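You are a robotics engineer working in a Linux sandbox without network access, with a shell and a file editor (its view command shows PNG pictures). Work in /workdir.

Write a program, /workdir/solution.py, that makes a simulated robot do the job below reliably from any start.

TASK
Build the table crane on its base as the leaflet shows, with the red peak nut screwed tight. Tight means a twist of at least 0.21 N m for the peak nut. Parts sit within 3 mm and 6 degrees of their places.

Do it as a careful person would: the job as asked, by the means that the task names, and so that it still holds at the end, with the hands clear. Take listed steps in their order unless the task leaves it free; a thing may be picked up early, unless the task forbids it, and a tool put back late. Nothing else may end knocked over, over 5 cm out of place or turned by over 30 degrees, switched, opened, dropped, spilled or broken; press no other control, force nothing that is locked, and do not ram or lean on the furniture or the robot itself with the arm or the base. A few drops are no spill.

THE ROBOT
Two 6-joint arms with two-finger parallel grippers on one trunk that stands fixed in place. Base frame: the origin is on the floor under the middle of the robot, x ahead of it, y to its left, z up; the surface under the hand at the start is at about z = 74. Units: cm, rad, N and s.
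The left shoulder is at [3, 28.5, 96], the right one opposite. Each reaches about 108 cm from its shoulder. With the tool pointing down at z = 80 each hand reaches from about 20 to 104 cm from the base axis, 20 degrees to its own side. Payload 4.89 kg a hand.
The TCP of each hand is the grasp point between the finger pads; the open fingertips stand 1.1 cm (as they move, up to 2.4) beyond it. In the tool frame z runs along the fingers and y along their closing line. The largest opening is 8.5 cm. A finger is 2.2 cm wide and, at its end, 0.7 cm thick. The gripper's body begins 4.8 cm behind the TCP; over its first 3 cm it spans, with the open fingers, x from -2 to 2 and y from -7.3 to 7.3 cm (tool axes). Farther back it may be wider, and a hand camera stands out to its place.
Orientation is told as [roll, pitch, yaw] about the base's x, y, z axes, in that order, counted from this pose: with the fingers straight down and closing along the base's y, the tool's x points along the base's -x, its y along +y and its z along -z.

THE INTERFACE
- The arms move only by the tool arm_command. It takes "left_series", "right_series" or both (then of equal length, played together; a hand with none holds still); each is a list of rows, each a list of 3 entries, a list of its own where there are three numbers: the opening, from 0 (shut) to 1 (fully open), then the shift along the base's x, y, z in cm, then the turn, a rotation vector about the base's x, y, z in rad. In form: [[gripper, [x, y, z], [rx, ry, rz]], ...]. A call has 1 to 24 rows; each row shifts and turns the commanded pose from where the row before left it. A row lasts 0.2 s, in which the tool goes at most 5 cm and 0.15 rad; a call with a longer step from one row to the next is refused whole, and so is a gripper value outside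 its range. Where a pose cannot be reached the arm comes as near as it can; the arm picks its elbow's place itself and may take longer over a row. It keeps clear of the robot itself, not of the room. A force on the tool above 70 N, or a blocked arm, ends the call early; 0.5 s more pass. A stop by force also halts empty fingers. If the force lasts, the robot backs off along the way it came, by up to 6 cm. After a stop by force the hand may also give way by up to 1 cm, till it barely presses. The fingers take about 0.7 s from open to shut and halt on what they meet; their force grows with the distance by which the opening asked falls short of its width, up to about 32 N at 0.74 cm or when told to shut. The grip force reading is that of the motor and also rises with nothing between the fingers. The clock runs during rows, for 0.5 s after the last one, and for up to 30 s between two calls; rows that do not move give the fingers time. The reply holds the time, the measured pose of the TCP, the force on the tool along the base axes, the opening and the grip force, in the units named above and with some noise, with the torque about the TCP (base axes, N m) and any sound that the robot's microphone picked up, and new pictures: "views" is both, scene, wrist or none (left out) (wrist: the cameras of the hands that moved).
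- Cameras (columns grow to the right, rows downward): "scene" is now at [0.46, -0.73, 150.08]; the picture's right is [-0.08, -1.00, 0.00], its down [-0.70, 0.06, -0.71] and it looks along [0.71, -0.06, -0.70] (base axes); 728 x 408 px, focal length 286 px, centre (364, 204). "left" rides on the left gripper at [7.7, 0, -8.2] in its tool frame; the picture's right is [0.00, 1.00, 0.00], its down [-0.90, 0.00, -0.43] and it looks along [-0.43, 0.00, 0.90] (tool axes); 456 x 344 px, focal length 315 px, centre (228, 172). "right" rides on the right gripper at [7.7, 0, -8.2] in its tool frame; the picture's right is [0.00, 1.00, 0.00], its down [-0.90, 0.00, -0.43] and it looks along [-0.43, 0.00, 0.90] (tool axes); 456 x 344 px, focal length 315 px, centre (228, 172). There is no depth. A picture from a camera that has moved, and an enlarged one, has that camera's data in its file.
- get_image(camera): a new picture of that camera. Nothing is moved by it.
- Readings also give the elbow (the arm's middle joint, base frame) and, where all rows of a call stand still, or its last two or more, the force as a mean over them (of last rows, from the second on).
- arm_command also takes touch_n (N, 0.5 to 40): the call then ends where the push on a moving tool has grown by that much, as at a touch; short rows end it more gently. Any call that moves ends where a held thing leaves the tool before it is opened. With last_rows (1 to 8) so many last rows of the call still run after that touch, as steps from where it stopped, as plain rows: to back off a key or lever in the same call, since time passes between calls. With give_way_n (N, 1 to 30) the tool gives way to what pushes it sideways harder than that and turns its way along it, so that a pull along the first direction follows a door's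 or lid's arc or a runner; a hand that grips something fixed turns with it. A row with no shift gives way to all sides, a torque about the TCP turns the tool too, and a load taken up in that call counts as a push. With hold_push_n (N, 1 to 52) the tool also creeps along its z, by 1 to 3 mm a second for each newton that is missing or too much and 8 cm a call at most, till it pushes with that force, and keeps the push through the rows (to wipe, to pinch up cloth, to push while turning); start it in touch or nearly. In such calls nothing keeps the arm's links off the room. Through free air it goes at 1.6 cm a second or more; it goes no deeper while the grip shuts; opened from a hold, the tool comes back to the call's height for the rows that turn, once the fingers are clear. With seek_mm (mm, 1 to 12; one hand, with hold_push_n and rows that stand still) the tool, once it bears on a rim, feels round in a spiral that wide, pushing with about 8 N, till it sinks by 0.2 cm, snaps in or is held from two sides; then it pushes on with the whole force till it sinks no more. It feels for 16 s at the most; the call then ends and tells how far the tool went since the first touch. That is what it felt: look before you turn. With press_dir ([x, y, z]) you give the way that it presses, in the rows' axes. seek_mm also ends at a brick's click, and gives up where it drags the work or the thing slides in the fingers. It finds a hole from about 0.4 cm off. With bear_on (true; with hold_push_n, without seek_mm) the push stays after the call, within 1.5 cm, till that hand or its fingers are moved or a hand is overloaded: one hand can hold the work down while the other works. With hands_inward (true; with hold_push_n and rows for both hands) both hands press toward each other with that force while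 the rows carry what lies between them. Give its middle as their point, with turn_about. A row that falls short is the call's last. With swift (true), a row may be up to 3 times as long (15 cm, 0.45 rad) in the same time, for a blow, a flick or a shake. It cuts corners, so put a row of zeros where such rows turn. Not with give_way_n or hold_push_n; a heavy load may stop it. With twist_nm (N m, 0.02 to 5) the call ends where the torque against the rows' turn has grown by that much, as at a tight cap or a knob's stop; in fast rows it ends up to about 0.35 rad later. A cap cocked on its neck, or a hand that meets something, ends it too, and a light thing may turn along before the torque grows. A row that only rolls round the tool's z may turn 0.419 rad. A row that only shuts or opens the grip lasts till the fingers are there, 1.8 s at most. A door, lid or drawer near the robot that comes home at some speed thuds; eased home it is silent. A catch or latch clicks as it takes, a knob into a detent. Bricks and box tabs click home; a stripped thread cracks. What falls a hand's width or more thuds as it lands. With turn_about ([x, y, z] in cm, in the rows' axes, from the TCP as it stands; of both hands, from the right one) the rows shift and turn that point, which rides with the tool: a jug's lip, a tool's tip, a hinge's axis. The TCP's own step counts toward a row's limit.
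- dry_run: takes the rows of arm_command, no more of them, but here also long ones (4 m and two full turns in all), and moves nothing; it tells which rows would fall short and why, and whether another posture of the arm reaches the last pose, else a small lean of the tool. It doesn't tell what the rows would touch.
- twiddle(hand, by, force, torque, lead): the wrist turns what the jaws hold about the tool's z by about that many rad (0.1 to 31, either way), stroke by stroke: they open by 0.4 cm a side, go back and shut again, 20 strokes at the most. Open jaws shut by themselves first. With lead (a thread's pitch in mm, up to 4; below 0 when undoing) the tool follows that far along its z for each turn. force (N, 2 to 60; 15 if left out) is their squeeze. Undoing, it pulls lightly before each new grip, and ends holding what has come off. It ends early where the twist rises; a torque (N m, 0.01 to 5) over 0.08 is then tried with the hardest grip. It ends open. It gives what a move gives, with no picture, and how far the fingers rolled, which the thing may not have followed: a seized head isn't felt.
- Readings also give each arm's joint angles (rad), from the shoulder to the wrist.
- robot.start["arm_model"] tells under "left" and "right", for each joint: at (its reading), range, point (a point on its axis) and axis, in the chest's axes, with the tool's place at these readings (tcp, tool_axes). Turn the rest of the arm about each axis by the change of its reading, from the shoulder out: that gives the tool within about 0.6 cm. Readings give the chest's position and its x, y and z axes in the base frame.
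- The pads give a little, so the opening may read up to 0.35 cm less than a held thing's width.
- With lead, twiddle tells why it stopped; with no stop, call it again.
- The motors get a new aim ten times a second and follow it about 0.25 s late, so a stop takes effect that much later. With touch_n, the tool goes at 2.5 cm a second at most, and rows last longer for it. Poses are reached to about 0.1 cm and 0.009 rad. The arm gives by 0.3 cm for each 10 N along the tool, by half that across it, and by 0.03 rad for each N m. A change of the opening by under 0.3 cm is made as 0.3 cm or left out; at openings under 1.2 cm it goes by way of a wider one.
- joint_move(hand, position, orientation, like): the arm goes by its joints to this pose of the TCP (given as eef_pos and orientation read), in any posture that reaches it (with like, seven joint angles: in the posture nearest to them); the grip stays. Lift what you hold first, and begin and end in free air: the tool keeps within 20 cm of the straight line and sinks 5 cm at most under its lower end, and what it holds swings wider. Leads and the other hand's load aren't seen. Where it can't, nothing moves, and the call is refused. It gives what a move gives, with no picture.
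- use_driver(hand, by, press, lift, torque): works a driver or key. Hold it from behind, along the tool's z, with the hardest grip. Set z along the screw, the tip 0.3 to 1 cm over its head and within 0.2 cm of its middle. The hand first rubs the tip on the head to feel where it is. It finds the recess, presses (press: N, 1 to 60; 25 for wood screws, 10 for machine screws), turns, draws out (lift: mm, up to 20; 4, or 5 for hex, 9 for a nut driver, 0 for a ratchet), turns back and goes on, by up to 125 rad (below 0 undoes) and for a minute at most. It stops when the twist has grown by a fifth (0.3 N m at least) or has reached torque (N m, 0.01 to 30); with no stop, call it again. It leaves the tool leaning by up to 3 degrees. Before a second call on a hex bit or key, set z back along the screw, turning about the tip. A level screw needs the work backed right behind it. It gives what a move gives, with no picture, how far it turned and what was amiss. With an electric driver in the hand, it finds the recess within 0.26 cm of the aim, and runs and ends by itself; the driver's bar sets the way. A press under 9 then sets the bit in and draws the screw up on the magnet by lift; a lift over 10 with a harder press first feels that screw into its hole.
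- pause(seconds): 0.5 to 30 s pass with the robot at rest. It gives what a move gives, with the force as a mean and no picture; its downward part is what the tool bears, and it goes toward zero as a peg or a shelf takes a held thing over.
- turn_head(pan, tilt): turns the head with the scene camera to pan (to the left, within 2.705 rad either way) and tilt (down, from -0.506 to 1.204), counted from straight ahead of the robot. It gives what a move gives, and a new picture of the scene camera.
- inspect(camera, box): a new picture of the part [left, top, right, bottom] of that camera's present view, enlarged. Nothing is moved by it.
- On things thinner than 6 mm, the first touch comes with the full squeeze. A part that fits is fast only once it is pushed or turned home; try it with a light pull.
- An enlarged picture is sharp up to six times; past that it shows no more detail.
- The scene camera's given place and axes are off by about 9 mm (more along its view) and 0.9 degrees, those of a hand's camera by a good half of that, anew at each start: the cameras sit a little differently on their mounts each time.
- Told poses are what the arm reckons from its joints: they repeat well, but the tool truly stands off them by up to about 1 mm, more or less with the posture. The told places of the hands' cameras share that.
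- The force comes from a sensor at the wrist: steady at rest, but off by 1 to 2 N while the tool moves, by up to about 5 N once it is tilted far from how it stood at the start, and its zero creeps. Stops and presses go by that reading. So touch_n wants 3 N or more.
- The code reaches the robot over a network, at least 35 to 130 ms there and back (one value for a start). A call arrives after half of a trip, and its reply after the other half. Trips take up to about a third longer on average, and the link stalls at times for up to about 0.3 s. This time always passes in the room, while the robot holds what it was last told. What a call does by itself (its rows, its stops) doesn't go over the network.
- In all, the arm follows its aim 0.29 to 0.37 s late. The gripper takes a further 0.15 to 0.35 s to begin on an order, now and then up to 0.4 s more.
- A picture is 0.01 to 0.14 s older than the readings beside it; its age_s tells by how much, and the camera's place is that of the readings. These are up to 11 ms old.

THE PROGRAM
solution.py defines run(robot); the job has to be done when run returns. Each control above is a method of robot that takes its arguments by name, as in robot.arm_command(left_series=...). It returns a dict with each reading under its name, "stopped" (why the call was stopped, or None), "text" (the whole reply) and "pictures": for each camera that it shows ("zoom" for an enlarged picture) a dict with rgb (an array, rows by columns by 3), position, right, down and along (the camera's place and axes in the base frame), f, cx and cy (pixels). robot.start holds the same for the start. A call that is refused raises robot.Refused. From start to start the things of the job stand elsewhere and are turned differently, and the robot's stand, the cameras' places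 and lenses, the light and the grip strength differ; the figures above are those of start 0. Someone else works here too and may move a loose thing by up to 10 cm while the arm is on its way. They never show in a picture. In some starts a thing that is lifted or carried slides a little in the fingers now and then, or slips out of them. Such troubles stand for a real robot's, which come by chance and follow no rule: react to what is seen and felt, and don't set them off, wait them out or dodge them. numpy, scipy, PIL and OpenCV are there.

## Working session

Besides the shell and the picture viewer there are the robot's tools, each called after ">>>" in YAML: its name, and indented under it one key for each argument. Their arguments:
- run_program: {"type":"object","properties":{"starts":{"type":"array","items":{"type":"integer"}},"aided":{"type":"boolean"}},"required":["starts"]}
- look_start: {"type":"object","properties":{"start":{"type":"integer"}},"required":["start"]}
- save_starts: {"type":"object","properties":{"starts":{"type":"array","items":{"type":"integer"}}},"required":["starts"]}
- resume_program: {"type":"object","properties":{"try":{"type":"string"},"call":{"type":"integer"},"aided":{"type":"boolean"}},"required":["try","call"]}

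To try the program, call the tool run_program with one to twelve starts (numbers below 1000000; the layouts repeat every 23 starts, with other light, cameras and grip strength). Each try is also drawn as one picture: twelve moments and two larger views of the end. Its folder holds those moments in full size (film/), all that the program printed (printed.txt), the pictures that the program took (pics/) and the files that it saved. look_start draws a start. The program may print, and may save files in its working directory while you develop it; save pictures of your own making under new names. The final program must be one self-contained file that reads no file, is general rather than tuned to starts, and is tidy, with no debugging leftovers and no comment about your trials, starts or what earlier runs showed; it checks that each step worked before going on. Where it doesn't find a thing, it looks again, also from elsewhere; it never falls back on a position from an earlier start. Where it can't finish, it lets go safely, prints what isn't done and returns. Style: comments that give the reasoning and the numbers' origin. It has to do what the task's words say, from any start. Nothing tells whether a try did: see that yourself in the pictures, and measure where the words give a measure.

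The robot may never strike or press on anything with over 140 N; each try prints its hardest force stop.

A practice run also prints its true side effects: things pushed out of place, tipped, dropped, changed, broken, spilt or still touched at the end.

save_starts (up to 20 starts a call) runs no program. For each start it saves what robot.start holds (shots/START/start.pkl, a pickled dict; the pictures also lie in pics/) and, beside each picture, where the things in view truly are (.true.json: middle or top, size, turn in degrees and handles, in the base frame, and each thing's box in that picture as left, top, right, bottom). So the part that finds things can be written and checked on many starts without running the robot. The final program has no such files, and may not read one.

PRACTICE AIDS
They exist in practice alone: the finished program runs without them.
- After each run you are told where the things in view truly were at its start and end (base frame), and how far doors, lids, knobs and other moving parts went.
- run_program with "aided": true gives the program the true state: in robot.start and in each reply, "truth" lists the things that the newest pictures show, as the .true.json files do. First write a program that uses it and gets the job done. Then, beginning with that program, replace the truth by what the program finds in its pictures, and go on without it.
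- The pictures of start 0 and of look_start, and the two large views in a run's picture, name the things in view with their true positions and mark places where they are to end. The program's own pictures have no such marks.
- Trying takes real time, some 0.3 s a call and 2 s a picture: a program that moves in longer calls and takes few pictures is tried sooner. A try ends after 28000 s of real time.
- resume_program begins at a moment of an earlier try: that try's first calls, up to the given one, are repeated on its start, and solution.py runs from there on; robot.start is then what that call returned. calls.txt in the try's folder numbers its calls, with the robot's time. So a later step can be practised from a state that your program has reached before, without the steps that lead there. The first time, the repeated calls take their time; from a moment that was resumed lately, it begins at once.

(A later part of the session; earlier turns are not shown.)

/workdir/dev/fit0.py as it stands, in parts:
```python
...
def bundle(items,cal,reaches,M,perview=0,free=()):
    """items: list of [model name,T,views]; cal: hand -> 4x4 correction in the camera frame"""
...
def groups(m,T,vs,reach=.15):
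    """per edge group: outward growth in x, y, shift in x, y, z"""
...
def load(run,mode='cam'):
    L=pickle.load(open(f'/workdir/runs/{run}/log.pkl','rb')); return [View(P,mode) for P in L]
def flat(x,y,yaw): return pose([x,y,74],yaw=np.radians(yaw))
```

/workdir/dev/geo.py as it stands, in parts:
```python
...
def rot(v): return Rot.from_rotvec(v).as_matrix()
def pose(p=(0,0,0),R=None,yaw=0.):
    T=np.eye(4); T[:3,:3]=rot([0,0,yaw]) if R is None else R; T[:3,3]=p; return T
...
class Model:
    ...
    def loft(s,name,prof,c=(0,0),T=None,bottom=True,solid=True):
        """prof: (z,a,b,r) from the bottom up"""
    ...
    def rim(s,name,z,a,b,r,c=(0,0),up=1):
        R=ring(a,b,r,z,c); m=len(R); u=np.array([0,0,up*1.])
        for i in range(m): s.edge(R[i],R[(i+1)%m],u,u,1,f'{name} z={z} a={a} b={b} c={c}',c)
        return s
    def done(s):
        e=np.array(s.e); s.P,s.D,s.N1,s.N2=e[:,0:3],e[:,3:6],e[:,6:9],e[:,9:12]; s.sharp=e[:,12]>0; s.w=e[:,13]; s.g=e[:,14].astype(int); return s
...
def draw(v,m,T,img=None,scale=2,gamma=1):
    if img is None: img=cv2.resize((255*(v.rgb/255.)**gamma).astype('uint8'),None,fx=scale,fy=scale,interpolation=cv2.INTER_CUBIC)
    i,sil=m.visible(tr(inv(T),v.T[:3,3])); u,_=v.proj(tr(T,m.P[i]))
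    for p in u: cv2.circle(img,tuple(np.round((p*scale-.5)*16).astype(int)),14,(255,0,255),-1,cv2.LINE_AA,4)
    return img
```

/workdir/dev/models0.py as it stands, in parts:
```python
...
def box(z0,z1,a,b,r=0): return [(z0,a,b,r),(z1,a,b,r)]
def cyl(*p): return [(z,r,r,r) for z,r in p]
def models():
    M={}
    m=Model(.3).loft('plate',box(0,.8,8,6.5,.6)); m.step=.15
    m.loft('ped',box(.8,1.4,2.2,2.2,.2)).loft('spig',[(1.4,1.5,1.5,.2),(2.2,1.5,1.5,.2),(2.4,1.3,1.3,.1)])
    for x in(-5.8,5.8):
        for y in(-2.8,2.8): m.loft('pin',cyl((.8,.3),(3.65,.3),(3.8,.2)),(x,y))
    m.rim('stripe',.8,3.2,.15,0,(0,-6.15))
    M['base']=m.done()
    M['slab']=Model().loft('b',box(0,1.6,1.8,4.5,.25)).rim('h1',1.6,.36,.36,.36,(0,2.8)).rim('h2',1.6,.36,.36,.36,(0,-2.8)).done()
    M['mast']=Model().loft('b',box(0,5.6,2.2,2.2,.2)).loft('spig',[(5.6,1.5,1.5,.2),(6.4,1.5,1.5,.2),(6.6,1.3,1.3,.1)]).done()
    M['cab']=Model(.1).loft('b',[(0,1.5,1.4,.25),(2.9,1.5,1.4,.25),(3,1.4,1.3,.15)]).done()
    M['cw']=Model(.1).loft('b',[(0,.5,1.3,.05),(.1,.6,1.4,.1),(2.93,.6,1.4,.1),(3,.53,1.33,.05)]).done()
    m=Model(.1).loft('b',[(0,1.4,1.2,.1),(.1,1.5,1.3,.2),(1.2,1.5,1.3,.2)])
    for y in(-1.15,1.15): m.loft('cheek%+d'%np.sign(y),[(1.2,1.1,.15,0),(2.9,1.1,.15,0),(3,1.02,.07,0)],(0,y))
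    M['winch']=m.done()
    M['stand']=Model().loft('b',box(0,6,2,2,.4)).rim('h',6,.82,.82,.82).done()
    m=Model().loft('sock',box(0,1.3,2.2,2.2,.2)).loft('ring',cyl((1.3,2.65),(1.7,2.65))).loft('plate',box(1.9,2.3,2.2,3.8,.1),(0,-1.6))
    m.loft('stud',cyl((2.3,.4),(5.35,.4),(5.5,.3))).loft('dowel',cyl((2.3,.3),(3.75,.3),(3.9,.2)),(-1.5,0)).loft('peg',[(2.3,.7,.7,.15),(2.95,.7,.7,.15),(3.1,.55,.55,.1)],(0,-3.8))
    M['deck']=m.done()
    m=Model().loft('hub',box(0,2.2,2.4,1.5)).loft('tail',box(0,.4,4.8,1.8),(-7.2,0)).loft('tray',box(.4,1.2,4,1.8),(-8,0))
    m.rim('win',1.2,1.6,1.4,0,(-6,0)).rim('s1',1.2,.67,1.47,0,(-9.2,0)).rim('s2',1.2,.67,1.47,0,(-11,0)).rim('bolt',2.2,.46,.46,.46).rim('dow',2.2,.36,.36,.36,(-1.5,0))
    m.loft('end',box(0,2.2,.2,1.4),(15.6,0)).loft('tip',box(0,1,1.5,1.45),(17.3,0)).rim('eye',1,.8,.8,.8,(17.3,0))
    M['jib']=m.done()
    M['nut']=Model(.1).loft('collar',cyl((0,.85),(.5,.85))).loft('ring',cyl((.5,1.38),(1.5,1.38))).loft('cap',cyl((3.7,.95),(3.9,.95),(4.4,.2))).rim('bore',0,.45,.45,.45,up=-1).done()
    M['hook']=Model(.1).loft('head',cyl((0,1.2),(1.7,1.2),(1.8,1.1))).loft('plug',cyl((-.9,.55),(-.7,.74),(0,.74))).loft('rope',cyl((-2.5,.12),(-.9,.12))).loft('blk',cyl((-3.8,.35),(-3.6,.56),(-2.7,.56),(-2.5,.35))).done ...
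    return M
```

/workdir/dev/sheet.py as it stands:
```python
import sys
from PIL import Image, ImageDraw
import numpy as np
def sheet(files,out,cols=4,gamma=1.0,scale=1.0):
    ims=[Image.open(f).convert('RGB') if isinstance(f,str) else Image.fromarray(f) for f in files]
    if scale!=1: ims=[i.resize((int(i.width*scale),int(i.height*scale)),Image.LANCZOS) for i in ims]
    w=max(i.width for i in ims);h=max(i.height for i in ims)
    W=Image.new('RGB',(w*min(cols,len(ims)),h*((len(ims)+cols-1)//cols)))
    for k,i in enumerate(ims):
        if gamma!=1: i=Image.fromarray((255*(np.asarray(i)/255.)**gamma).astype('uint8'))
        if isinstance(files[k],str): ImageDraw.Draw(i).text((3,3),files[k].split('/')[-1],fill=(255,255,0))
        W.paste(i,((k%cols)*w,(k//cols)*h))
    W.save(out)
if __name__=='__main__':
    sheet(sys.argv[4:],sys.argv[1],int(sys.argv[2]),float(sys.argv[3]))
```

View /workdir/pics/o.png

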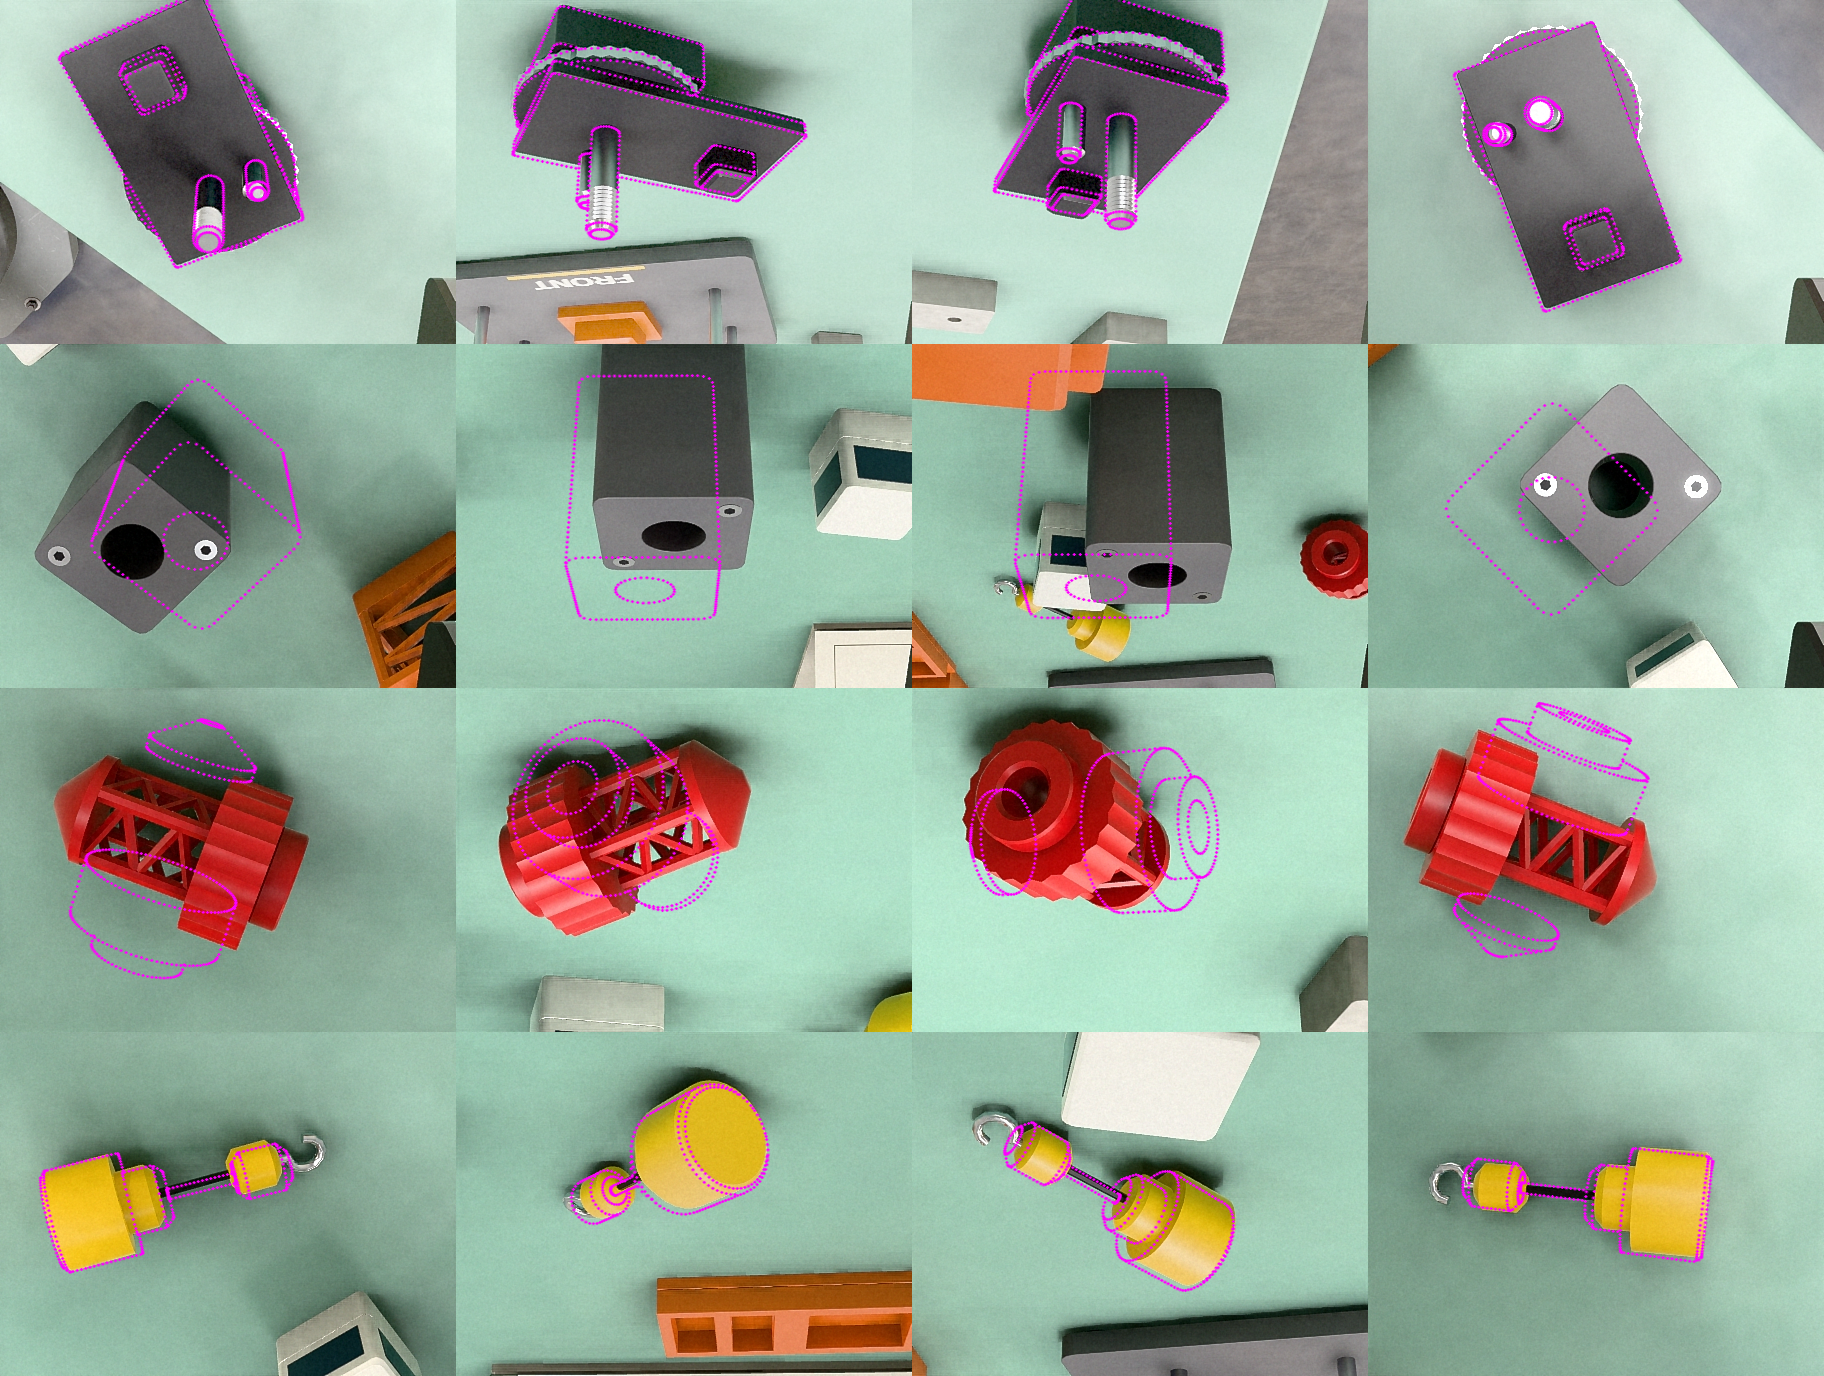

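```bash
cd /workdir/dev; python3 - <<'E'
import re
s=open('models0.py').read()
s=s.replace("box(0,.8,8,6.5,.6)","box(0,.9,8,6.5,.6)").replace("box(.8,1.4,2.2,2.2,.2)).loft('spig',[(1.4,1.5,1.5,.2),(2.2,1.5,1.5,.2),(2.4,1.3,1.3,.1)])","box(.9,1.5,2.2,2.2,.2)).loft('spig',[(1.5,1.5,1.5,.2),(2.5,1.5,1.5,.2),(2.7,1.3,1.3,.1)])").replace("cyl((.8,.3),(3.65,.3),(3.8,.2))","cyl((.9,.3),(3.65,.3),(3.8,.17))").replace("'stripe',.8,3.2,.15,0,(0,-6.15)","'stripe',.9,3.2,.15,0,(0,-6.2)")
s=s.replace("box(0,5.6,2.2,2.2,.2)).loft('spig',[(5.6,","box(0,5.4,2.2,2.2,.2)).loft('spig',[(5.4,")
s=s.replace(".36,.36,.36,(0,2.8)",".34,.34,.34,(0,2.8)").replace(".36,.36,.36,(0,-2.8)",".34,.34,.34,(0,-2.8)")
s=s.replace("cyl((2.3,.3),(3.75,.3),(3.9,.2))","cyl((2.3,.3),(3.45,.3),(3.6,.2))")
s=s.replace("cyl((0,1.2),(1.7,1.2),(1.8,1.1))","cyl((0,1.2),(1.6,1.2),(1.7,1.1))").replace("cyl((-.9,.55),(-.7,.74),(0,.74))","cyl((-.8,.55),(-.65,.7),(0,.7))").replace("cyl((-2.5,.12),(-.9,.12))","cyl((-2.4,.12),(-.8,.12))").replace("cyl((-3.8,.35),(-3.6,.56),(-2.7,.56),(-2.5,.35))","cyl((-3.6,.35),(-3.4,.55),(-2.6,.55),(-2.4,.35))")
open('models0.py','w').write(s)
E
cat > t1.py <<'E'
from fit0 import *
M=models()
def lying(c,yaw,tilt,off):
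    R=rot([0,0,np.radians(yaw)])@rot([np.radians(tilt),0,0]); return pose(np.array(c)-R@[0,0,off],R)
V=load('005_start1','tcp'); S=lambda n:[v for v in V if v.name[:-1]==n]
items=[['base',flat(82.5,-6.6,-79),S('base')],['mast',flat(65.8,-33.4,51),S('mast')],['cab',flat(87.5,-30.5,-102),[v for v in S('cab') if v.name!='cab5']],
['deck',flat(63.2,-3.9,156)@pose([0,1.35,0]),S('deck')],['stand',flat(84.7,-37.1,0),S('stand')],['nut',lying([76.8,-29.3,75.3],114+90,100,2.2),S('nut')],['hook',lying([88.7,-23.9,74.9],-127,80,-1.4),S('hook')]]
cal=pickle.load(open('cal1.pkl','rb'))
rs=bundle(items,cal,[.5,.5,.4,.4,.3,.3,.2,.2,.15,.1,.1,.1],M,free='z')
print(rs.mean())
for h in cal: print(h,cal[h][:3,3],Rot.from_matrix(cal[h][:3,:3]).as_rotvec())
for nm,T,vs in items: print(nm,T[:3,3],np.degrees(np.arctan2(T[1,0],T[0,0])),T[:3,2]); groups(M[nm],T,vs) if nm!='cab' else 0
pickle.dump((cal,[(a,b) for a,b,c in items]),open('fit1.pkl','wb'))
sheet([draw(vs[k],M[nm],T,scale=1,gamma=.6 if nm=='deck' else 1) for nm,T,vs in items[5:] for k in(0,3,5,7)],'/workdir/pics/o.png',4)
E
python3 t1.py
```

```text
0.019951859837550833
right [ 0.925  0.37  -0.142] [-0.004  0.003  0.003]
base [82.507 -6.572 74.076] -79.02688912180335 [ 0. -0.  1.]
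   plate.r0 z=0 a=8 b=6.5                     n= 281 da -0.047 db -0.053 | dx +0.011 dy -0.045 dz -0.019  mad 0.010
   plate.r1 z=0.9 a=8 b=6.5                   n=1187 da +0.001 db -0.001 | dx -0.002 dy +0.002 dz -0.004  mad 0.009
   plate.s0 a=8 b=6.5                         n=  17 da -0.003 db +0.007 | dx -0.002 dy +0.003 dz -0.000  mad 0.022
   ped.r0 z=0.9 a=2.2 b=2.2                   n= 405 da -0.010 db -0.015 | dx +0.002 dy -0.002 dz +0.019  mad 0.012
   ped.r1 z=1.5 a=2.2 b=2.2                   n= 593 da +0.006 db +0.000 | dx -0.000 dy +0.001 dz -0.015  mad 0.006
   ped.s0 a=2.2 b=2.2                         n=  34 da -0.010 db -0.004 | dx +0.007 dy -0.005 dz +0.000  mad 0.007
   spig.r0 z=1.5 a=1.5 b=1.5                  n= 250 da -0.021 db -0.027 | dx -0.019 dy -0.020 dz -0.008  mad 0.022
   spig.r1 z=2.5 a=1.5 b=1.5                  n= 424 da +0.009 db +0.005 | dx -0.001 dy +0.001 dz +0.012  mad 0.012
   spig.r2 z=2.7 a=1.3 b=1.3                  n= 407 da +0.009 db -0.004 | dx +0.002 dy +0.002 dz +0.004  mad 0.009
   spig.s0 a=1.5 b=1.5                        n=  55 da +0.008 db +0.018 | dx +0.007 dy +0.007 dz +0.000  mad 0.012
   pin.r0 z=0.9 a=0.3 b=0.3                   n= 177 da -0.008 db -0.016 | dx -0.001 dy +0.005 dz +0.013  mad 0.006
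   pin.r1 z=3.65 a=0.3 b=0.3                  n= 299 da -0.023 db -0.023 | dx +0.002 dy +0.010 dz -0.065  mad 0.017
   pin.r2 z=3.8 a=0.17 b=0.17                 n= 179 da +0.030 db +0.028 | dx +0.002 dy +0.008 dz -0.074  mad 9.000
   pin.s0 a=0.3 b=0.3                         n= 665 da -0.019 db -0.009 | dx -0.008 dy +0.006 dz +0.000  mad 0.016
   pin.s1 a=0.3 b=0.3                         n=  20 da +0.002 db +0.001 | dx -0.002 dy +0.010 dz -0.066  mad 0.008
   stripe z=0.9 a=3.2 b=0.15 c=(0, -6.2)      n= 640 da +0.005 db +0.004 | dx -0.002 dy -0.001 dz +0.011  mad 0.007
mast [ 65.747 -33.39   73.991] 51.09147569463789 [ 0. -0.  1.]
   b.r0 z=0 a=2.2 b=2.2                       n= 346 da -0.021 db +0.001 | dx -0.005 dy -0.003 dz -0.002  mad 0.010
   b.r1 z=5.4 a=2.2 b=2.2                     n= 697 da -0.001 db -0.001 | dx -0.003 dy +0.000 dz -0.009  mad 0.009
   b.s0 a=2.2 b=2.2                           n= 304 da -0.041 db -0.005 | dx +0.006 dy +0.006 dz +0.000  mad 0.010
   spig.r0 z=5.4 a=1.5 b=1.5                  n= 188 da -0.020 db +0.001 | dx +0.002 dy +0.001 dz -0.003  mad 0.011
   spig.r1 z=6.4 a=1.5 b=1.5                  n= 426 da +0.004 db +0.000 | dx +0.001 dy -0.000 dz +0.010  mad 0.009
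   spig.r2 z=6.6 a=1.3 b=1.3                  n= 422 da -0.006 db -0.003 | dx +0.001 dy -0.001 dz -0.000  mad 0.008
   spig.s0 a=1.5 b=1.5                        n=  59 da +0.014 db +0.021 | dx +0.012 dy +0.011 dz -0.000  mad 0.010
cab [ 87.469 -30.49   73.982] -101.69621990146453 [-0.  0.  1.]
deck [62.627 -5.108 73.972] 155.97179034394551 [-0.  0.  1.]
   sock.r0 z=0 a=2.2 b=2.2                    n= 144 da -0.009 db -0.021 | dx +0.006 dy +0.014 dz +0.035  mad 0.011
   sock.r1 z=1.3 a=2.2 b=2.2                  n=  73 da +0.003 db -0.018 | dx -0.005 dy +0.002 dz +0.024  mad 0.020
   sock.s0 a=2.2 b=2.2                        n=  41 da +0.004 db -0.031 | dx -0.015 dy +0.007 dz -0.000  mad 0.023
   ring.r0 z=1.3 a=2.65 b=2.65                n= 180 da -0.016 db +0.024 | dx -0.017 dy -0.013 dz +0.000  mad 0.026
   ring.r1 z=1.7 a=2.65 b=2.65                n= 340 da +0.056 db +0.052 | dx -0.002 dy +0.004 dz +0.026  mad 0.012
   plate.r0 z=1.9 a=2.2 b=3.8                 n= 405 da +0.002 db -0.014 | dx +0.002 dy +0.013 dz -0.051  mad 0.012
   plate.r1 z=2.3 a=2.2 b=3.8                 n= 952 da -0.003 db -0.000 | dx +0.002 dy +0.001 dz +0.004  mad 0.010
   plate.s0 a=2.2 b=3.8                       n=  22 da -0.014 db -0.033 | dx +0.001 dy +0.016 dz +0.000  mad 0.009
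   stud.r0 z=2.3 a=0.4 b=0.4                  n=  41 da -0.002 db -0.015 | dx -0.003 dy +0.000 dz +0.021  mad 0.007
   stud.r1 z=5.35 a=0.4 b=0.4                 n=  88 da -0.004 db +0.006 | dx -0.001 dy -0.001 dz -0.015  mad 0.015
   stud.r2 z=5.5 a=0.3 b=0.3                  n=  81 da +0.004 db +0.004 | dx +0.000 dy -0.000 dz +0.035  mad 0.009
   stud.s0 a=0.4 b=0.4                        n= 176 da -0.009 db -0.009 | dx -0.005 dy +0.017 dz +0.000  mad 0.015
   dowel.r0 z=2.3 a=0.3 b=0.3                 n=  28 da -0.007 db -0.037 | dx +0.087 dy +0.007 dz +0.025  mad 0.012
   dowel.r1 z=3.45 a=0.3 b=0.3                n=  61 da -0.035 db +0.011 | dx +0.039 dy +0.000 dz +0.096  mad 0.036
   dowel.r2 z=3.6 a=0.2 b=0.2                 n=  54 da +0.017 db +0.025 | dx +0.011 dy -0.017 dz +0.036  mad 9.000
   dowel.s0 a=0.3 b=0.3                       n=  55 da -0.025 db -0.013 | dx +0.075 dy -0.000 dz +0.000  mad 0.028
   peg.r0 z=2.3 a=0.7 b=0.7                   n=  82 da -0.001 db -0.001 | dx +0.002 dy -0.087 dz +0.033  mad 0.009
   peg.r1 z=2.95 a=0.7 b=0.7                  n= 139 da -0.014 db -0.016 | dx -0.028 dy -0.011 dz +0.049  mad 0.040
   peg.r2 z=3.1 a=0.55 b=0.55                 n= 159 da +0.015 db +0.009 | dx +0.005 dy -0.031 dz +0.007  mad 0.042
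   peg.s0 a=0.7 b=0.7                         n=  33 da +0.003 db -0.015 | dx +0.010 dy -0.062 dz +0.000  mad 0.017
stand [ 84.502 -36.809  73.895] -0.5553639644953561 [ 0. -0.  1.]
   b.r0 z=0 a=2 b=2                           n= 199 da -0.011 db -0.016 | dx -0.004 dy +0.025 dz +0.103  mad 0.008
   b.r1 z=6 a=2 b=2                           n= 309 da -0.076 db -0.076 | dx +0.014 dy +0.019 dz -0.017  mad 0.026
   b.s0 a=2 b=2                               n= 312 da -0.007 db -0.010 | dx -0.005 dy +0.008 dz -0.000  mad 0.011
   h z=6 a=0.82 b=0.82 c=(0, 0)               n= 139 da +0.013 db +0.009 | dx +0.022 dy -0.004 dz -0.032  mad 0.051
nut [ 77.703 -31.267  75.701] -156.38154794059932 [-0.404  0.894 -0.196]
   collar.r0 z=0 a=0.85 b=0.85                n= 174 da +0.020 db +0.002 | dx -0.023 dy -0.027 dz +0.013  mad 0.012
   collar.r1 z=0.5 a=0.85 b=0.85              n=  72 da +0.041 db -0.012 | dx -0.024 dy +0.019 dz -0.013  mad 0.007
   collar.s0 a=0.85 b=0.85                    n=  48 da +0.042 db +0.010 | dx -0.026 dy -0.011 dz -0.000  mad 0.008
   ring.r0 z=0.5 a=1.38 b=1.38                n= 292 da +0.009 db +0.007 | dx -0.009 dy -0.017 dz +0.002  mad 0.010
   ring.r1 z=1.5 a=1.38 b=1.38                n= 307 da +0.010 db -0.030 | dx -0.011 dy +0.032 dz +0.103  mad 0.018
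   ring.s0 a=1.38 b=1.38                      n= 141 da +0.049 db +0.014 | dx -0.027 dy -0.008 dz +0.000  mad 0.006
   cap.r0 z=3.7 a=0.95 b=0.95                 n= 221 da +0.023 db -0.010 | dx +0.025 dy +0.031 dz -0.060  mad 0.038
   cap.r1 z=3.9 a=0.95 b=0.95                 n= 178 da +0.050 db +0.071 | dx -0.014 dy +0.006 dz -0.087  mad 0.009
   cap.r2 z=4.4 a=0.2 b=0.2                   n=  27 da -0.007 db -0.005 | dx +0.009 dy -0.001 dz +0.010  mad 0.014
   cap.s0 a=0.95 b=0.95                       n=  28 da +0.028 db +0.045 | dx -0.019 dy +0.011 dz +0.000  mad 0.012
   cap.s1 a=0.95 b=0.95                       n=  85 da +0.007 db -0.016 | dx -0.013 dy +0.007 dz -0.025  mad 0.012
   bore z=0 a=0.45 b=0.45 c=(0, 0)            n=  46 da -0.016 db -0.008 | dx +0.018 dy -0.001 dz +0.048  mad 0.012
hook [ 87.408 -22.953  75.139] -126.98925831035194 [-0.809  0.561  0.175]
   head.r0 z=0 a=1.2 b=1.2                    n= 206 da -0.003 db -0.002 | dx +0.010 dy +0.012 dz +0.093  mad 0.009
   head.r1 z=1.6 a=1.2 b=1.2                  n= 215 da +0.001 db +0.008 | dx +0.010 dy +0.024 dz +0.018  mad 0.019
   head.r2 z=1.7 a=1.1 b=1.1                  n= 251 da +0.003 db +0.009 | dx +0.006 dy -0.006 dz +0.001  mad 0.008
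   head.s0 a=1.2 b=1.2                        n= 233 da +0.003 db +0.008 | dx -0.009 dy -0.017 dz +0.000  mad 0.011
   head.s1 a=1.2 b=1.2                        n=  17 da +0.012 db -0.012 | dx -0.008 dy -0.008 dz -0.002  mad 0.011
   plug.r0 z=-0.8 a=0.55 b=0.55               n=  80 da -0.008 db -0.007 | dx +0.031 dy +0.018 dz -0.008  mad 0.008
   plug.r1 z=-0.65 a=0.7 b=0.7                n= 103 da +0.048 db +0.046 | dx +0.000 dy +0.032 dz +0.035  mad 0.013
   plug.r2 z=0 a=0.7 b=0.7                    n=  34 da +0.017 db -0.037 | dx -0.002 dy -0.051 dz +0.093  mad 0.025
   plug.s0 a=0.55 b=0.55                      n=  25 da +0.008 db -0.011 | dx -0.004 dy -0.016 dz -0.005  mad 0.006
   plug.s1 a=0.7 b=0.7                        n=  58 da +0.054 db +0.054 | dx -0.007 dy -0.033 dz -0.000  mad 0.008
   rope.r0 z=-2.4 a=0.12 b=0.12               n=  19 da -0.025 db -0.018 | dx +0.013 dy +0.003 dz -0.087  mad 9.000
   rope.s0 a=0.12 b=0.12                      n= 201 da -0.014 db -0.009 | dx -0.003 dy -0.014 dz +0.000  mad 0.007
   blk.r0 z=-3.6 a=0.35 b=0.35                n=  45 da +0.023 db +0.019 | dx +0.021 dy +0.005 dz -0.045  mad 0.025
   blk.r1 z=-3.4 a=0.55 b=0.55                n=  91 da -0.003 db +0.000 | dx +0.013 dy +0.015 dz -0.107  mad 0.009
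   blk.r2 z=-2.6 a=0.55 b=0.55                n=  92 da -0.011 db -0.001 | dx +0.024 dy +0.034 dz -0.042  mad 0.034
   blk.r3 z=-2.4 a=0.35 b=0.35                n=  79 da -0.054 db -0.041 | dx -0.017 dy -0.052 dz -0.067  mad 0.048
   blk.s0 a=0.35 b=0.35                       n=  32 da +0.010 db -0.016 | dx +0.002 dy -0.009 dz -0.084  mad 0.013
   blk.s1 a=0.55 b=0.55                       n= 112 da +0.004 db +0.008 | dx +0.000 dy -0.015 dz -0.000  mad 0.008
   blk.s2 a=0.55 b=0.55                       n=  33 da +0.006 db -0.012 | dx -0.005 dy -0.003 dz -0.121  mad 0.010
```

View /workdir/pics/o.png

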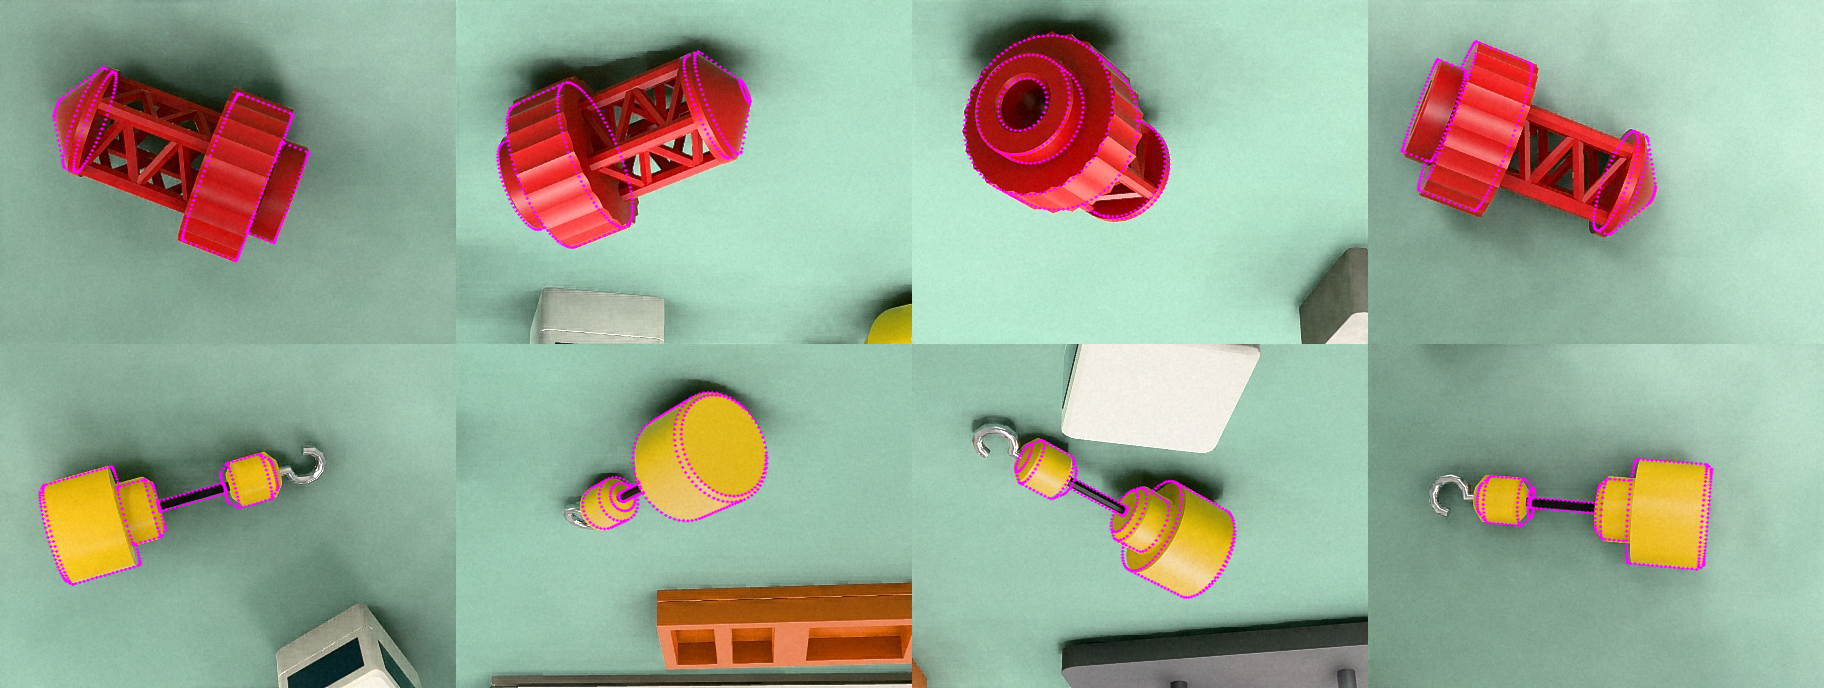

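```bash
cd /workdir/dev; cat > models0.py <<'E'
from geo import *
def box(z0,z1,a,b,r=0): return [(z0,a,b,r),(z1,a,b,r)]
def cyl(*p): return [(z,r,r,r) for z,r in p]
def models():
    M={}
    m=Model(.3).loft('plate',box(0,1,8,6.5,.6)); m.step=.15
    m.loft('ped',box(1,1.6,2.2,2.2,.2)).loft('spig',[(1.6,1.5,1.5,.2),(2.6,1.5,1.5,.2),(2.8,1.3,1.3,.1)])
    for x in(-5.8,5.8):
        for y in(-2.8,2.8): m.loft('pin',cyl((1,.3),(3.65,.3),(3.8,.2)),(x,y))
    m.rim('stripe',1.01,3.2,.15,0,(0,-6.2))
    M['base']=m.done()
    M['slab']=Model().loft('b',box(0,1.6,1.8,4.5,.25)).rim('h1',1.6,.34,.34,.34,(0,2.8)).rim('h2',1.6,.34,.34,.34,(0,-2.8)).done()
    M['mast']=Model().loft('b',box(0,5.4,2.2,2.2,.2)).loft('spig',[(5.4,1.5,1.5,.2),(6.4,1.5,1.5,.2),(6.6,1.3,1.3,.1)]).done()
    M['cab']=Model(.1).loft('b',[(0,1.5,1.4,.25),(2.9,1.5,1.4,.25),(3,1.4,1.3,.15)]).done()
    M['cw']=Model(.1).loft('b',[(0,.5,1.3,.05),(.1,.6,1.4,.1),(2.93,.6,1.4,.1),(3,.53,1.33,.05)]).done()
    m=Model(.1).loft('b',[(0,1.4,1.2,.1),(.1,1.5,1.3,.2),(1.2,1.5,1.3,.2)])
    for y in(-1.15,1.15): m.loft('cheek%+d'%np.sign(y),[(1.2,1.1,.15,0),(2.9,1.1,.15,0),(3,1.02,.07,0)],(0,y))
    M['winch']=m.done()
    M['stand']=Model().loft('b',box(0,5.6,2,2,.4)).rim('h',5.6,.82,.82,.82).done()
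    m=Model().loft('sock',box(0,1.3,2.2,2.2,.2)).loft('ring',cyl((1.3,2.68),(1.7,2.68))).loft('plate',box(1.8,2.3,2.2,3.8,.1),(0,-1.6))
    m.loft('stud',cyl((2.3,.4),(5.35,.4),(5.5,.3))).loft('dowel',cyl((2.3,.3),(3.55,.3),(3.7,.2)),(-1.4,0)).loft('peg',[(2.3,.7,.7,.15),(2.95,.7,.7,.15),(3.1,.55,.55,.1)],(0,-3.9))
    M['deck']=m.done()
    m=Model().loft('hub',box(0,2.2,2.4,1.5)).loft('tail',box(0,.4,4.8,1.8),(-7.2,0)).loft('tray',box(.4,1.2,4.1,1.8),(-7.9,0))
    m.rim('win',1.2,1.6,1.4,0,(-5.8,0)).rim('s1',1.2,.67,1.47,0,(-9.1,0)).rim('s2',1.2,.67,1.47,0,(-11,0)).rim('bolt',2.2,.46,.46,.46).rim('dow',2.2,.36,.36,.36,(-1.4,0))
    m.loft('end',box(0,2.2,.2,1.4),(15.6,0)).loft('tip',box(0,1,1.5,1.45),(17.3,0)).rim('eye',1,.8,.8,.8,(17.3,0))
    M['jib']=m.done()
    M['nut']=Model(.1).loft('collar',cyl((0,.87),(.5,.87))).loft('ring',cyl((.5,1.39),(1.6,1.39))).loft('cap',cyl((3.6,1),(3.8,1),(4.4,.2))).rim('bore',0,.45,.45,.45,up=-1).done()
    M['hook']=Model(.1).loft('head',cyl((0,1.2),(1.5,1.2),(1.6,1.1))).loft('plug',cyl((-.9,.55),(-.7,.75),(0,.75))).loft('rope',cyl((-2.6,.11),(-.9,.11))).loft('blk',cyl((-3.8,.35),(-3.6,.55),(-2.8,.55),(-2.6,.35))).done()
    return M
E
cat > t1.py <<'E'
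from fit0 import *
M=models()
V=load('005_start1','tcp'); S=lambda n:[v for v in V if v.name[:-1]==n and v.name!='cab5']
cal,it=pickle.load(open('fit1.pkl','rb'))
items=[[n,T@pose([0,0,.1 if n=='hook' else 0]),S(n)] for n,T in it]
for i in items[:5]: i[1][2,3]=74
rs=bundle(items,cal,[.3,.3,.2,.2,.15,.1,.1,.1],M)
print(rs.mean())
for h in cal: print(h,cal[h][:3,3],Rot.from_matrix(cal[h][:3,:3]).as_rotvec())
import io,contextlib
for nm,T,vs in items:
    print(nm,T[:3,3],np.degrees(np.arctan2(T[1,0],T[0,0])),T[:3,2])
    f=io.StringIO()
    with contextlib.redirect_stdout(f): groups(M[nm],T,vs)
    for l in f.getvalue().splitlines():
        import re
        if max(abs(float(x)) for x in re.findall(r'[+-]0\.\d\d\d',l))>.03: print(l)
pickle.dump((cal,[(a,b) for a,b,c in items]),open('fit2.pkl','wb'))
V=load('006_start19','tcp')
items=[['cab',flat(61,-1.1,36),[v for v in V if v.name[:3]=='cab']]]
cal={'right':np.eye(4)}
bundle(items,cal,[.8]*4+[.5,.5,.4,.3,.2,.1],M)
print(cal['right'][:3,3],items[0][1][:3,3])
items.append(['jib',flat(93.9,-12.2,-90)@pose([-3.4,0,0]),[v for v in V if v.name[:3]=='jib']])
rs=bundle(items,cal,[.5,.5,.4,.4,.3,.3,.2,.2,.1,.1],M); print(rs.mean(),cal['right'][:3,3],Rot.from_matrix(cal['right'][:3,:3]).as_rotvec())
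nm,T,vs=items[1]; print(T[:3,3]); groups(M[nm],T,vs,.25)
pickle.dump((cal,[(a,b) for a,b,c in items]),open('fit19.pkl','wb'))
sheet([draw(vs[k],M[nm],T,scale=1) for k in(2,3,8,9,14,15,20,21)],'/workdir/pics/o.png',4)
E
python3 t1.py
```

```text
0.016463943460033954
right [ 0.915  0.35  -0.157] [-0.005  0.003  0.001]
base [82.509 -6.572 74.   ] -78.92873867574933 [ 0. -0.  1.]
   plate.r0 z=0 a=8 b=6.5                     n= 280 da +0.010 db -0.064 | dx -0.028 dy -0.042 dz +0.030  mad 0.014
mast [ 65.748 -33.39   74.   ] 51.186073705497726 [ 0. -0.  1.]
   b.s0 a=2.2 b=2.2                           n= 305 da -0.041 db -0.004 | dx +0.005 dy +0.006 dz -0.000  mad 0.010
cab [ 87.47  -30.489  74.   ] -101.576716329635 [-0.  0.  1.]
   b.r2 z=3 a=1.4 b=1.3                       n= 577 da +0.092 db +0.092 | dx +0.001 dy -0.007 dz -0.071  mad 0.017
deck [62.629 -5.113 74.   ] 156.0665023254003 [-0.  0.  1.]
   plate.s0 a=2.2 b=3.8                       n=  27 da -0.012 db -0.034 | dx +0.001 dy +0.011 dz -0.000  mad 0.010
   stud.r1 z=5.35 a=0.4 b=0.4                 n=  88 da -0.002 db +0.006 | dx +0.000 dy -0.003 dz -0.032  mad 0.014
   dowel.r1 z=3.55 a=0.3 b=0.3                n=  64 da -0.009 db -0.007 | dx -0.008 dy -0.004 dz +0.138  mad 0.011
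   dowel.r2 z=3.7 a=0.2 b=0.2                 n=  52 da +0.013 db +0.048 | dx -0.013 dy -0.007 dz -0.037  mad 9.000
   peg.r1 z=2.95 a=0.7 b=0.7                  n= 172 da -0.029 db -0.040 | dx -0.005 dy -0.032 dz +0.125  mad 0.040
   peg.r2 z=3.1 a=0.55 b=0.55                 n= 179 da +0.003 db +0.038 | dx -0.007 dy +0.014 dz +0.029  mad 0.058
stand [ 84.486 -36.795  74.   ] 0.22818201754538928 [ 0. -0.  1.]
   b.r1 z=5.6 a=2 b=2                         n= 485 da -0.009 db -0.009 | dx +0.004 dy +0.005 dz -0.278  mad 0.008
   h z=5.6 a=0.82 b=0.82 c=(0, 0)             n= 169 da +0.029 db +0.029 | dx +0.004 dy -0.001 dz -0.289  mad 0.007
nut [ 77.714 -31.249  75.677] -156.6673252499531 [-0.406  0.896 -0.182]
   collar.r1 z=0.5 a=0.87 b=0.87              n=  75 da +0.031 db -0.006 | dx -0.012 dy +0.020 dz -0.024  mad 0.007
   ring.s0 a=1.39 b=1.39                      n= 155 da +0.038 db +0.032 | dx -0.011 dy -0.006 dz -0.000  mad 0.008
   bore z=0 a=0.45 b=0.45 c=(0, 0)            n=  46 da -0.017 db -0.007 | dx +0.019 dy +0.015 dz +0.054  mad 0.013
hook [ 87.326 -22.899  75.164] -127.1290304479109 [-0.81   0.56   0.175]
   plug.r0 z=-0.9 a=0.55 b=0.55               n=  80 da -0.006 db -0.006 | dx +0.031 dy +0.020 dz -0.006  mad 0.007
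   blk.r0 z=-3.8 a=0.35 b=0.35                n=  51 da -0.053 db -0.033 | dx +0.017 dy -0.027 dz -0.014  mad 0.014
[-0.234  0.692  0.219] [60.871 -1.118 74.   ]
0.030487950009285263 [-0.375 -0.016 -0.302] [ 0.008 -0.001  0.002]
[93.775 -8.814 74.   ]
   hub.r0 z=0 a=2.4 b=1.5                     n= 393 da -0.004 db -0.018 | dx -0.004 dy +0.018 dz -0.023  mad 0.017
   hub.r1 z=2.2 a=2.4 b=1.5                   n= 863 da -0.010 db +0.003 | dx -0.001 dy +0.011 dz -0.019  mad 0.017
   hub.s0 a=2.4 b=1.5                         n= 200 da -0.013 db -0.022 | dx -0.000 dy -0.018 dz -0.000  mad 0.023
   tail.r0 z=0 a=4.8 b=1.8                    n= 583 da -0.023 db -0.015 | dx -0.023 dy +0.015 dz -0.031  mad 0.009
   tail.r1 z=0.4 a=4.8 b=1.8                  n= 779 da +0.024 db +0.023 | dx -0.011 dy -0.016 dz -0.021  mad 0.034
   tail.s0 a=4.8 b=1.8                        n=  24 da +0.011 db -0.020 | dx -0.002 dy +0.028 dz +0.000  mad 0.014
   tray.r0 z=0.4 a=4.1 b=1.8                  n= 478 da -0.017 db +0.092 | dx -0.017 dy -0.092 dz +0.075  mad 0.027
   tray.r1 z=1.2 a=4.1 b=1.8                  n=1266 da -0.094 db +0.006 | dx -0.099 dy +0.015 dz -0.039  mad 0.012
   tray.s0 a=4.1 b=1.8                        n=  41 da -0.034 db -0.056 | dx -0.029 dy -0.017 dz +0.000  mad 0.035
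   win z=1.2 a=1.6 b=1.4 c=(-5.8, 0)          n= 767 da -0.042 db -0.039 | dx -0.090 dy +0.015 dz -0.033  mad 0.014
   s1 z=1.2 a=0.67 b=1.47 c=(-9.1, 0)         n= 371 da -0.017 db -0.015 | dx -0.055 dy -0.008 dz -0.011  mad 0.012
   s2 z=1.2 a=0.67 b=1.47 c=(-11, 0)          n= 324 da -0.015 db -0.016 | dx +0.040 dy -0.005 dz -0.017  mad 0.014
   bolt z=2.2 a=0.46 b=0.46 c=(0, 0)          n= 150 da -0.031 db -0.078 | dx -0.191 dy +0.004 dz +0.004  mad 0.014
   dow z=2.2 a=0.36 b=0.36 c=(-1.4, 0)        n= 157 da -0.039 db -0.097 | dx -0.192 dy +0.009 dz -0.008  mad 0.015
   end.r0 z=0 a=0.2 b=1.4                     n=  80 da -0.033 db -0.037 | dx +0.024 dy +0.037 dz -0.022  mad 0.061
   end.r1 z=2.2 a=0.2 b=1.4                   n= 236 da +0.004 db -0.096 | dx +0.101 dy -0.062 dz +0.021  mad 0.013
   end.s0 a=0.2 b=1.4                         n= 162 da -0.010 db -0.112 | dx +0.080 dy -0.079 dz -0.000  mad 0.028
   tip.r0 z=0 a=1.5 b=1.45                    n= 122 da -0.035 db -0.008 | dx +0.029 dy +0.008 dz -0.016  mad 0.006
   tip.r1 z=1 a=1.5 b=1.45                    n= 396 da -0.041 db -0.051 | dx +0.042 dy -0.057 dz -0.008  mad 0.007
   tip.s0 a=1.5 b=1.45                        n=  52 da -0.016 db -0.067 | dx -0.014 dy -0.049 dz -0.000  mad 0.008
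   eye z=1 a=0.8 b=0.8 c=(17.3, 0)            n= 165 da -0.002 db +0.002 | dx -0.001 dy -0.057 dz -0.013  mad 0.007
```

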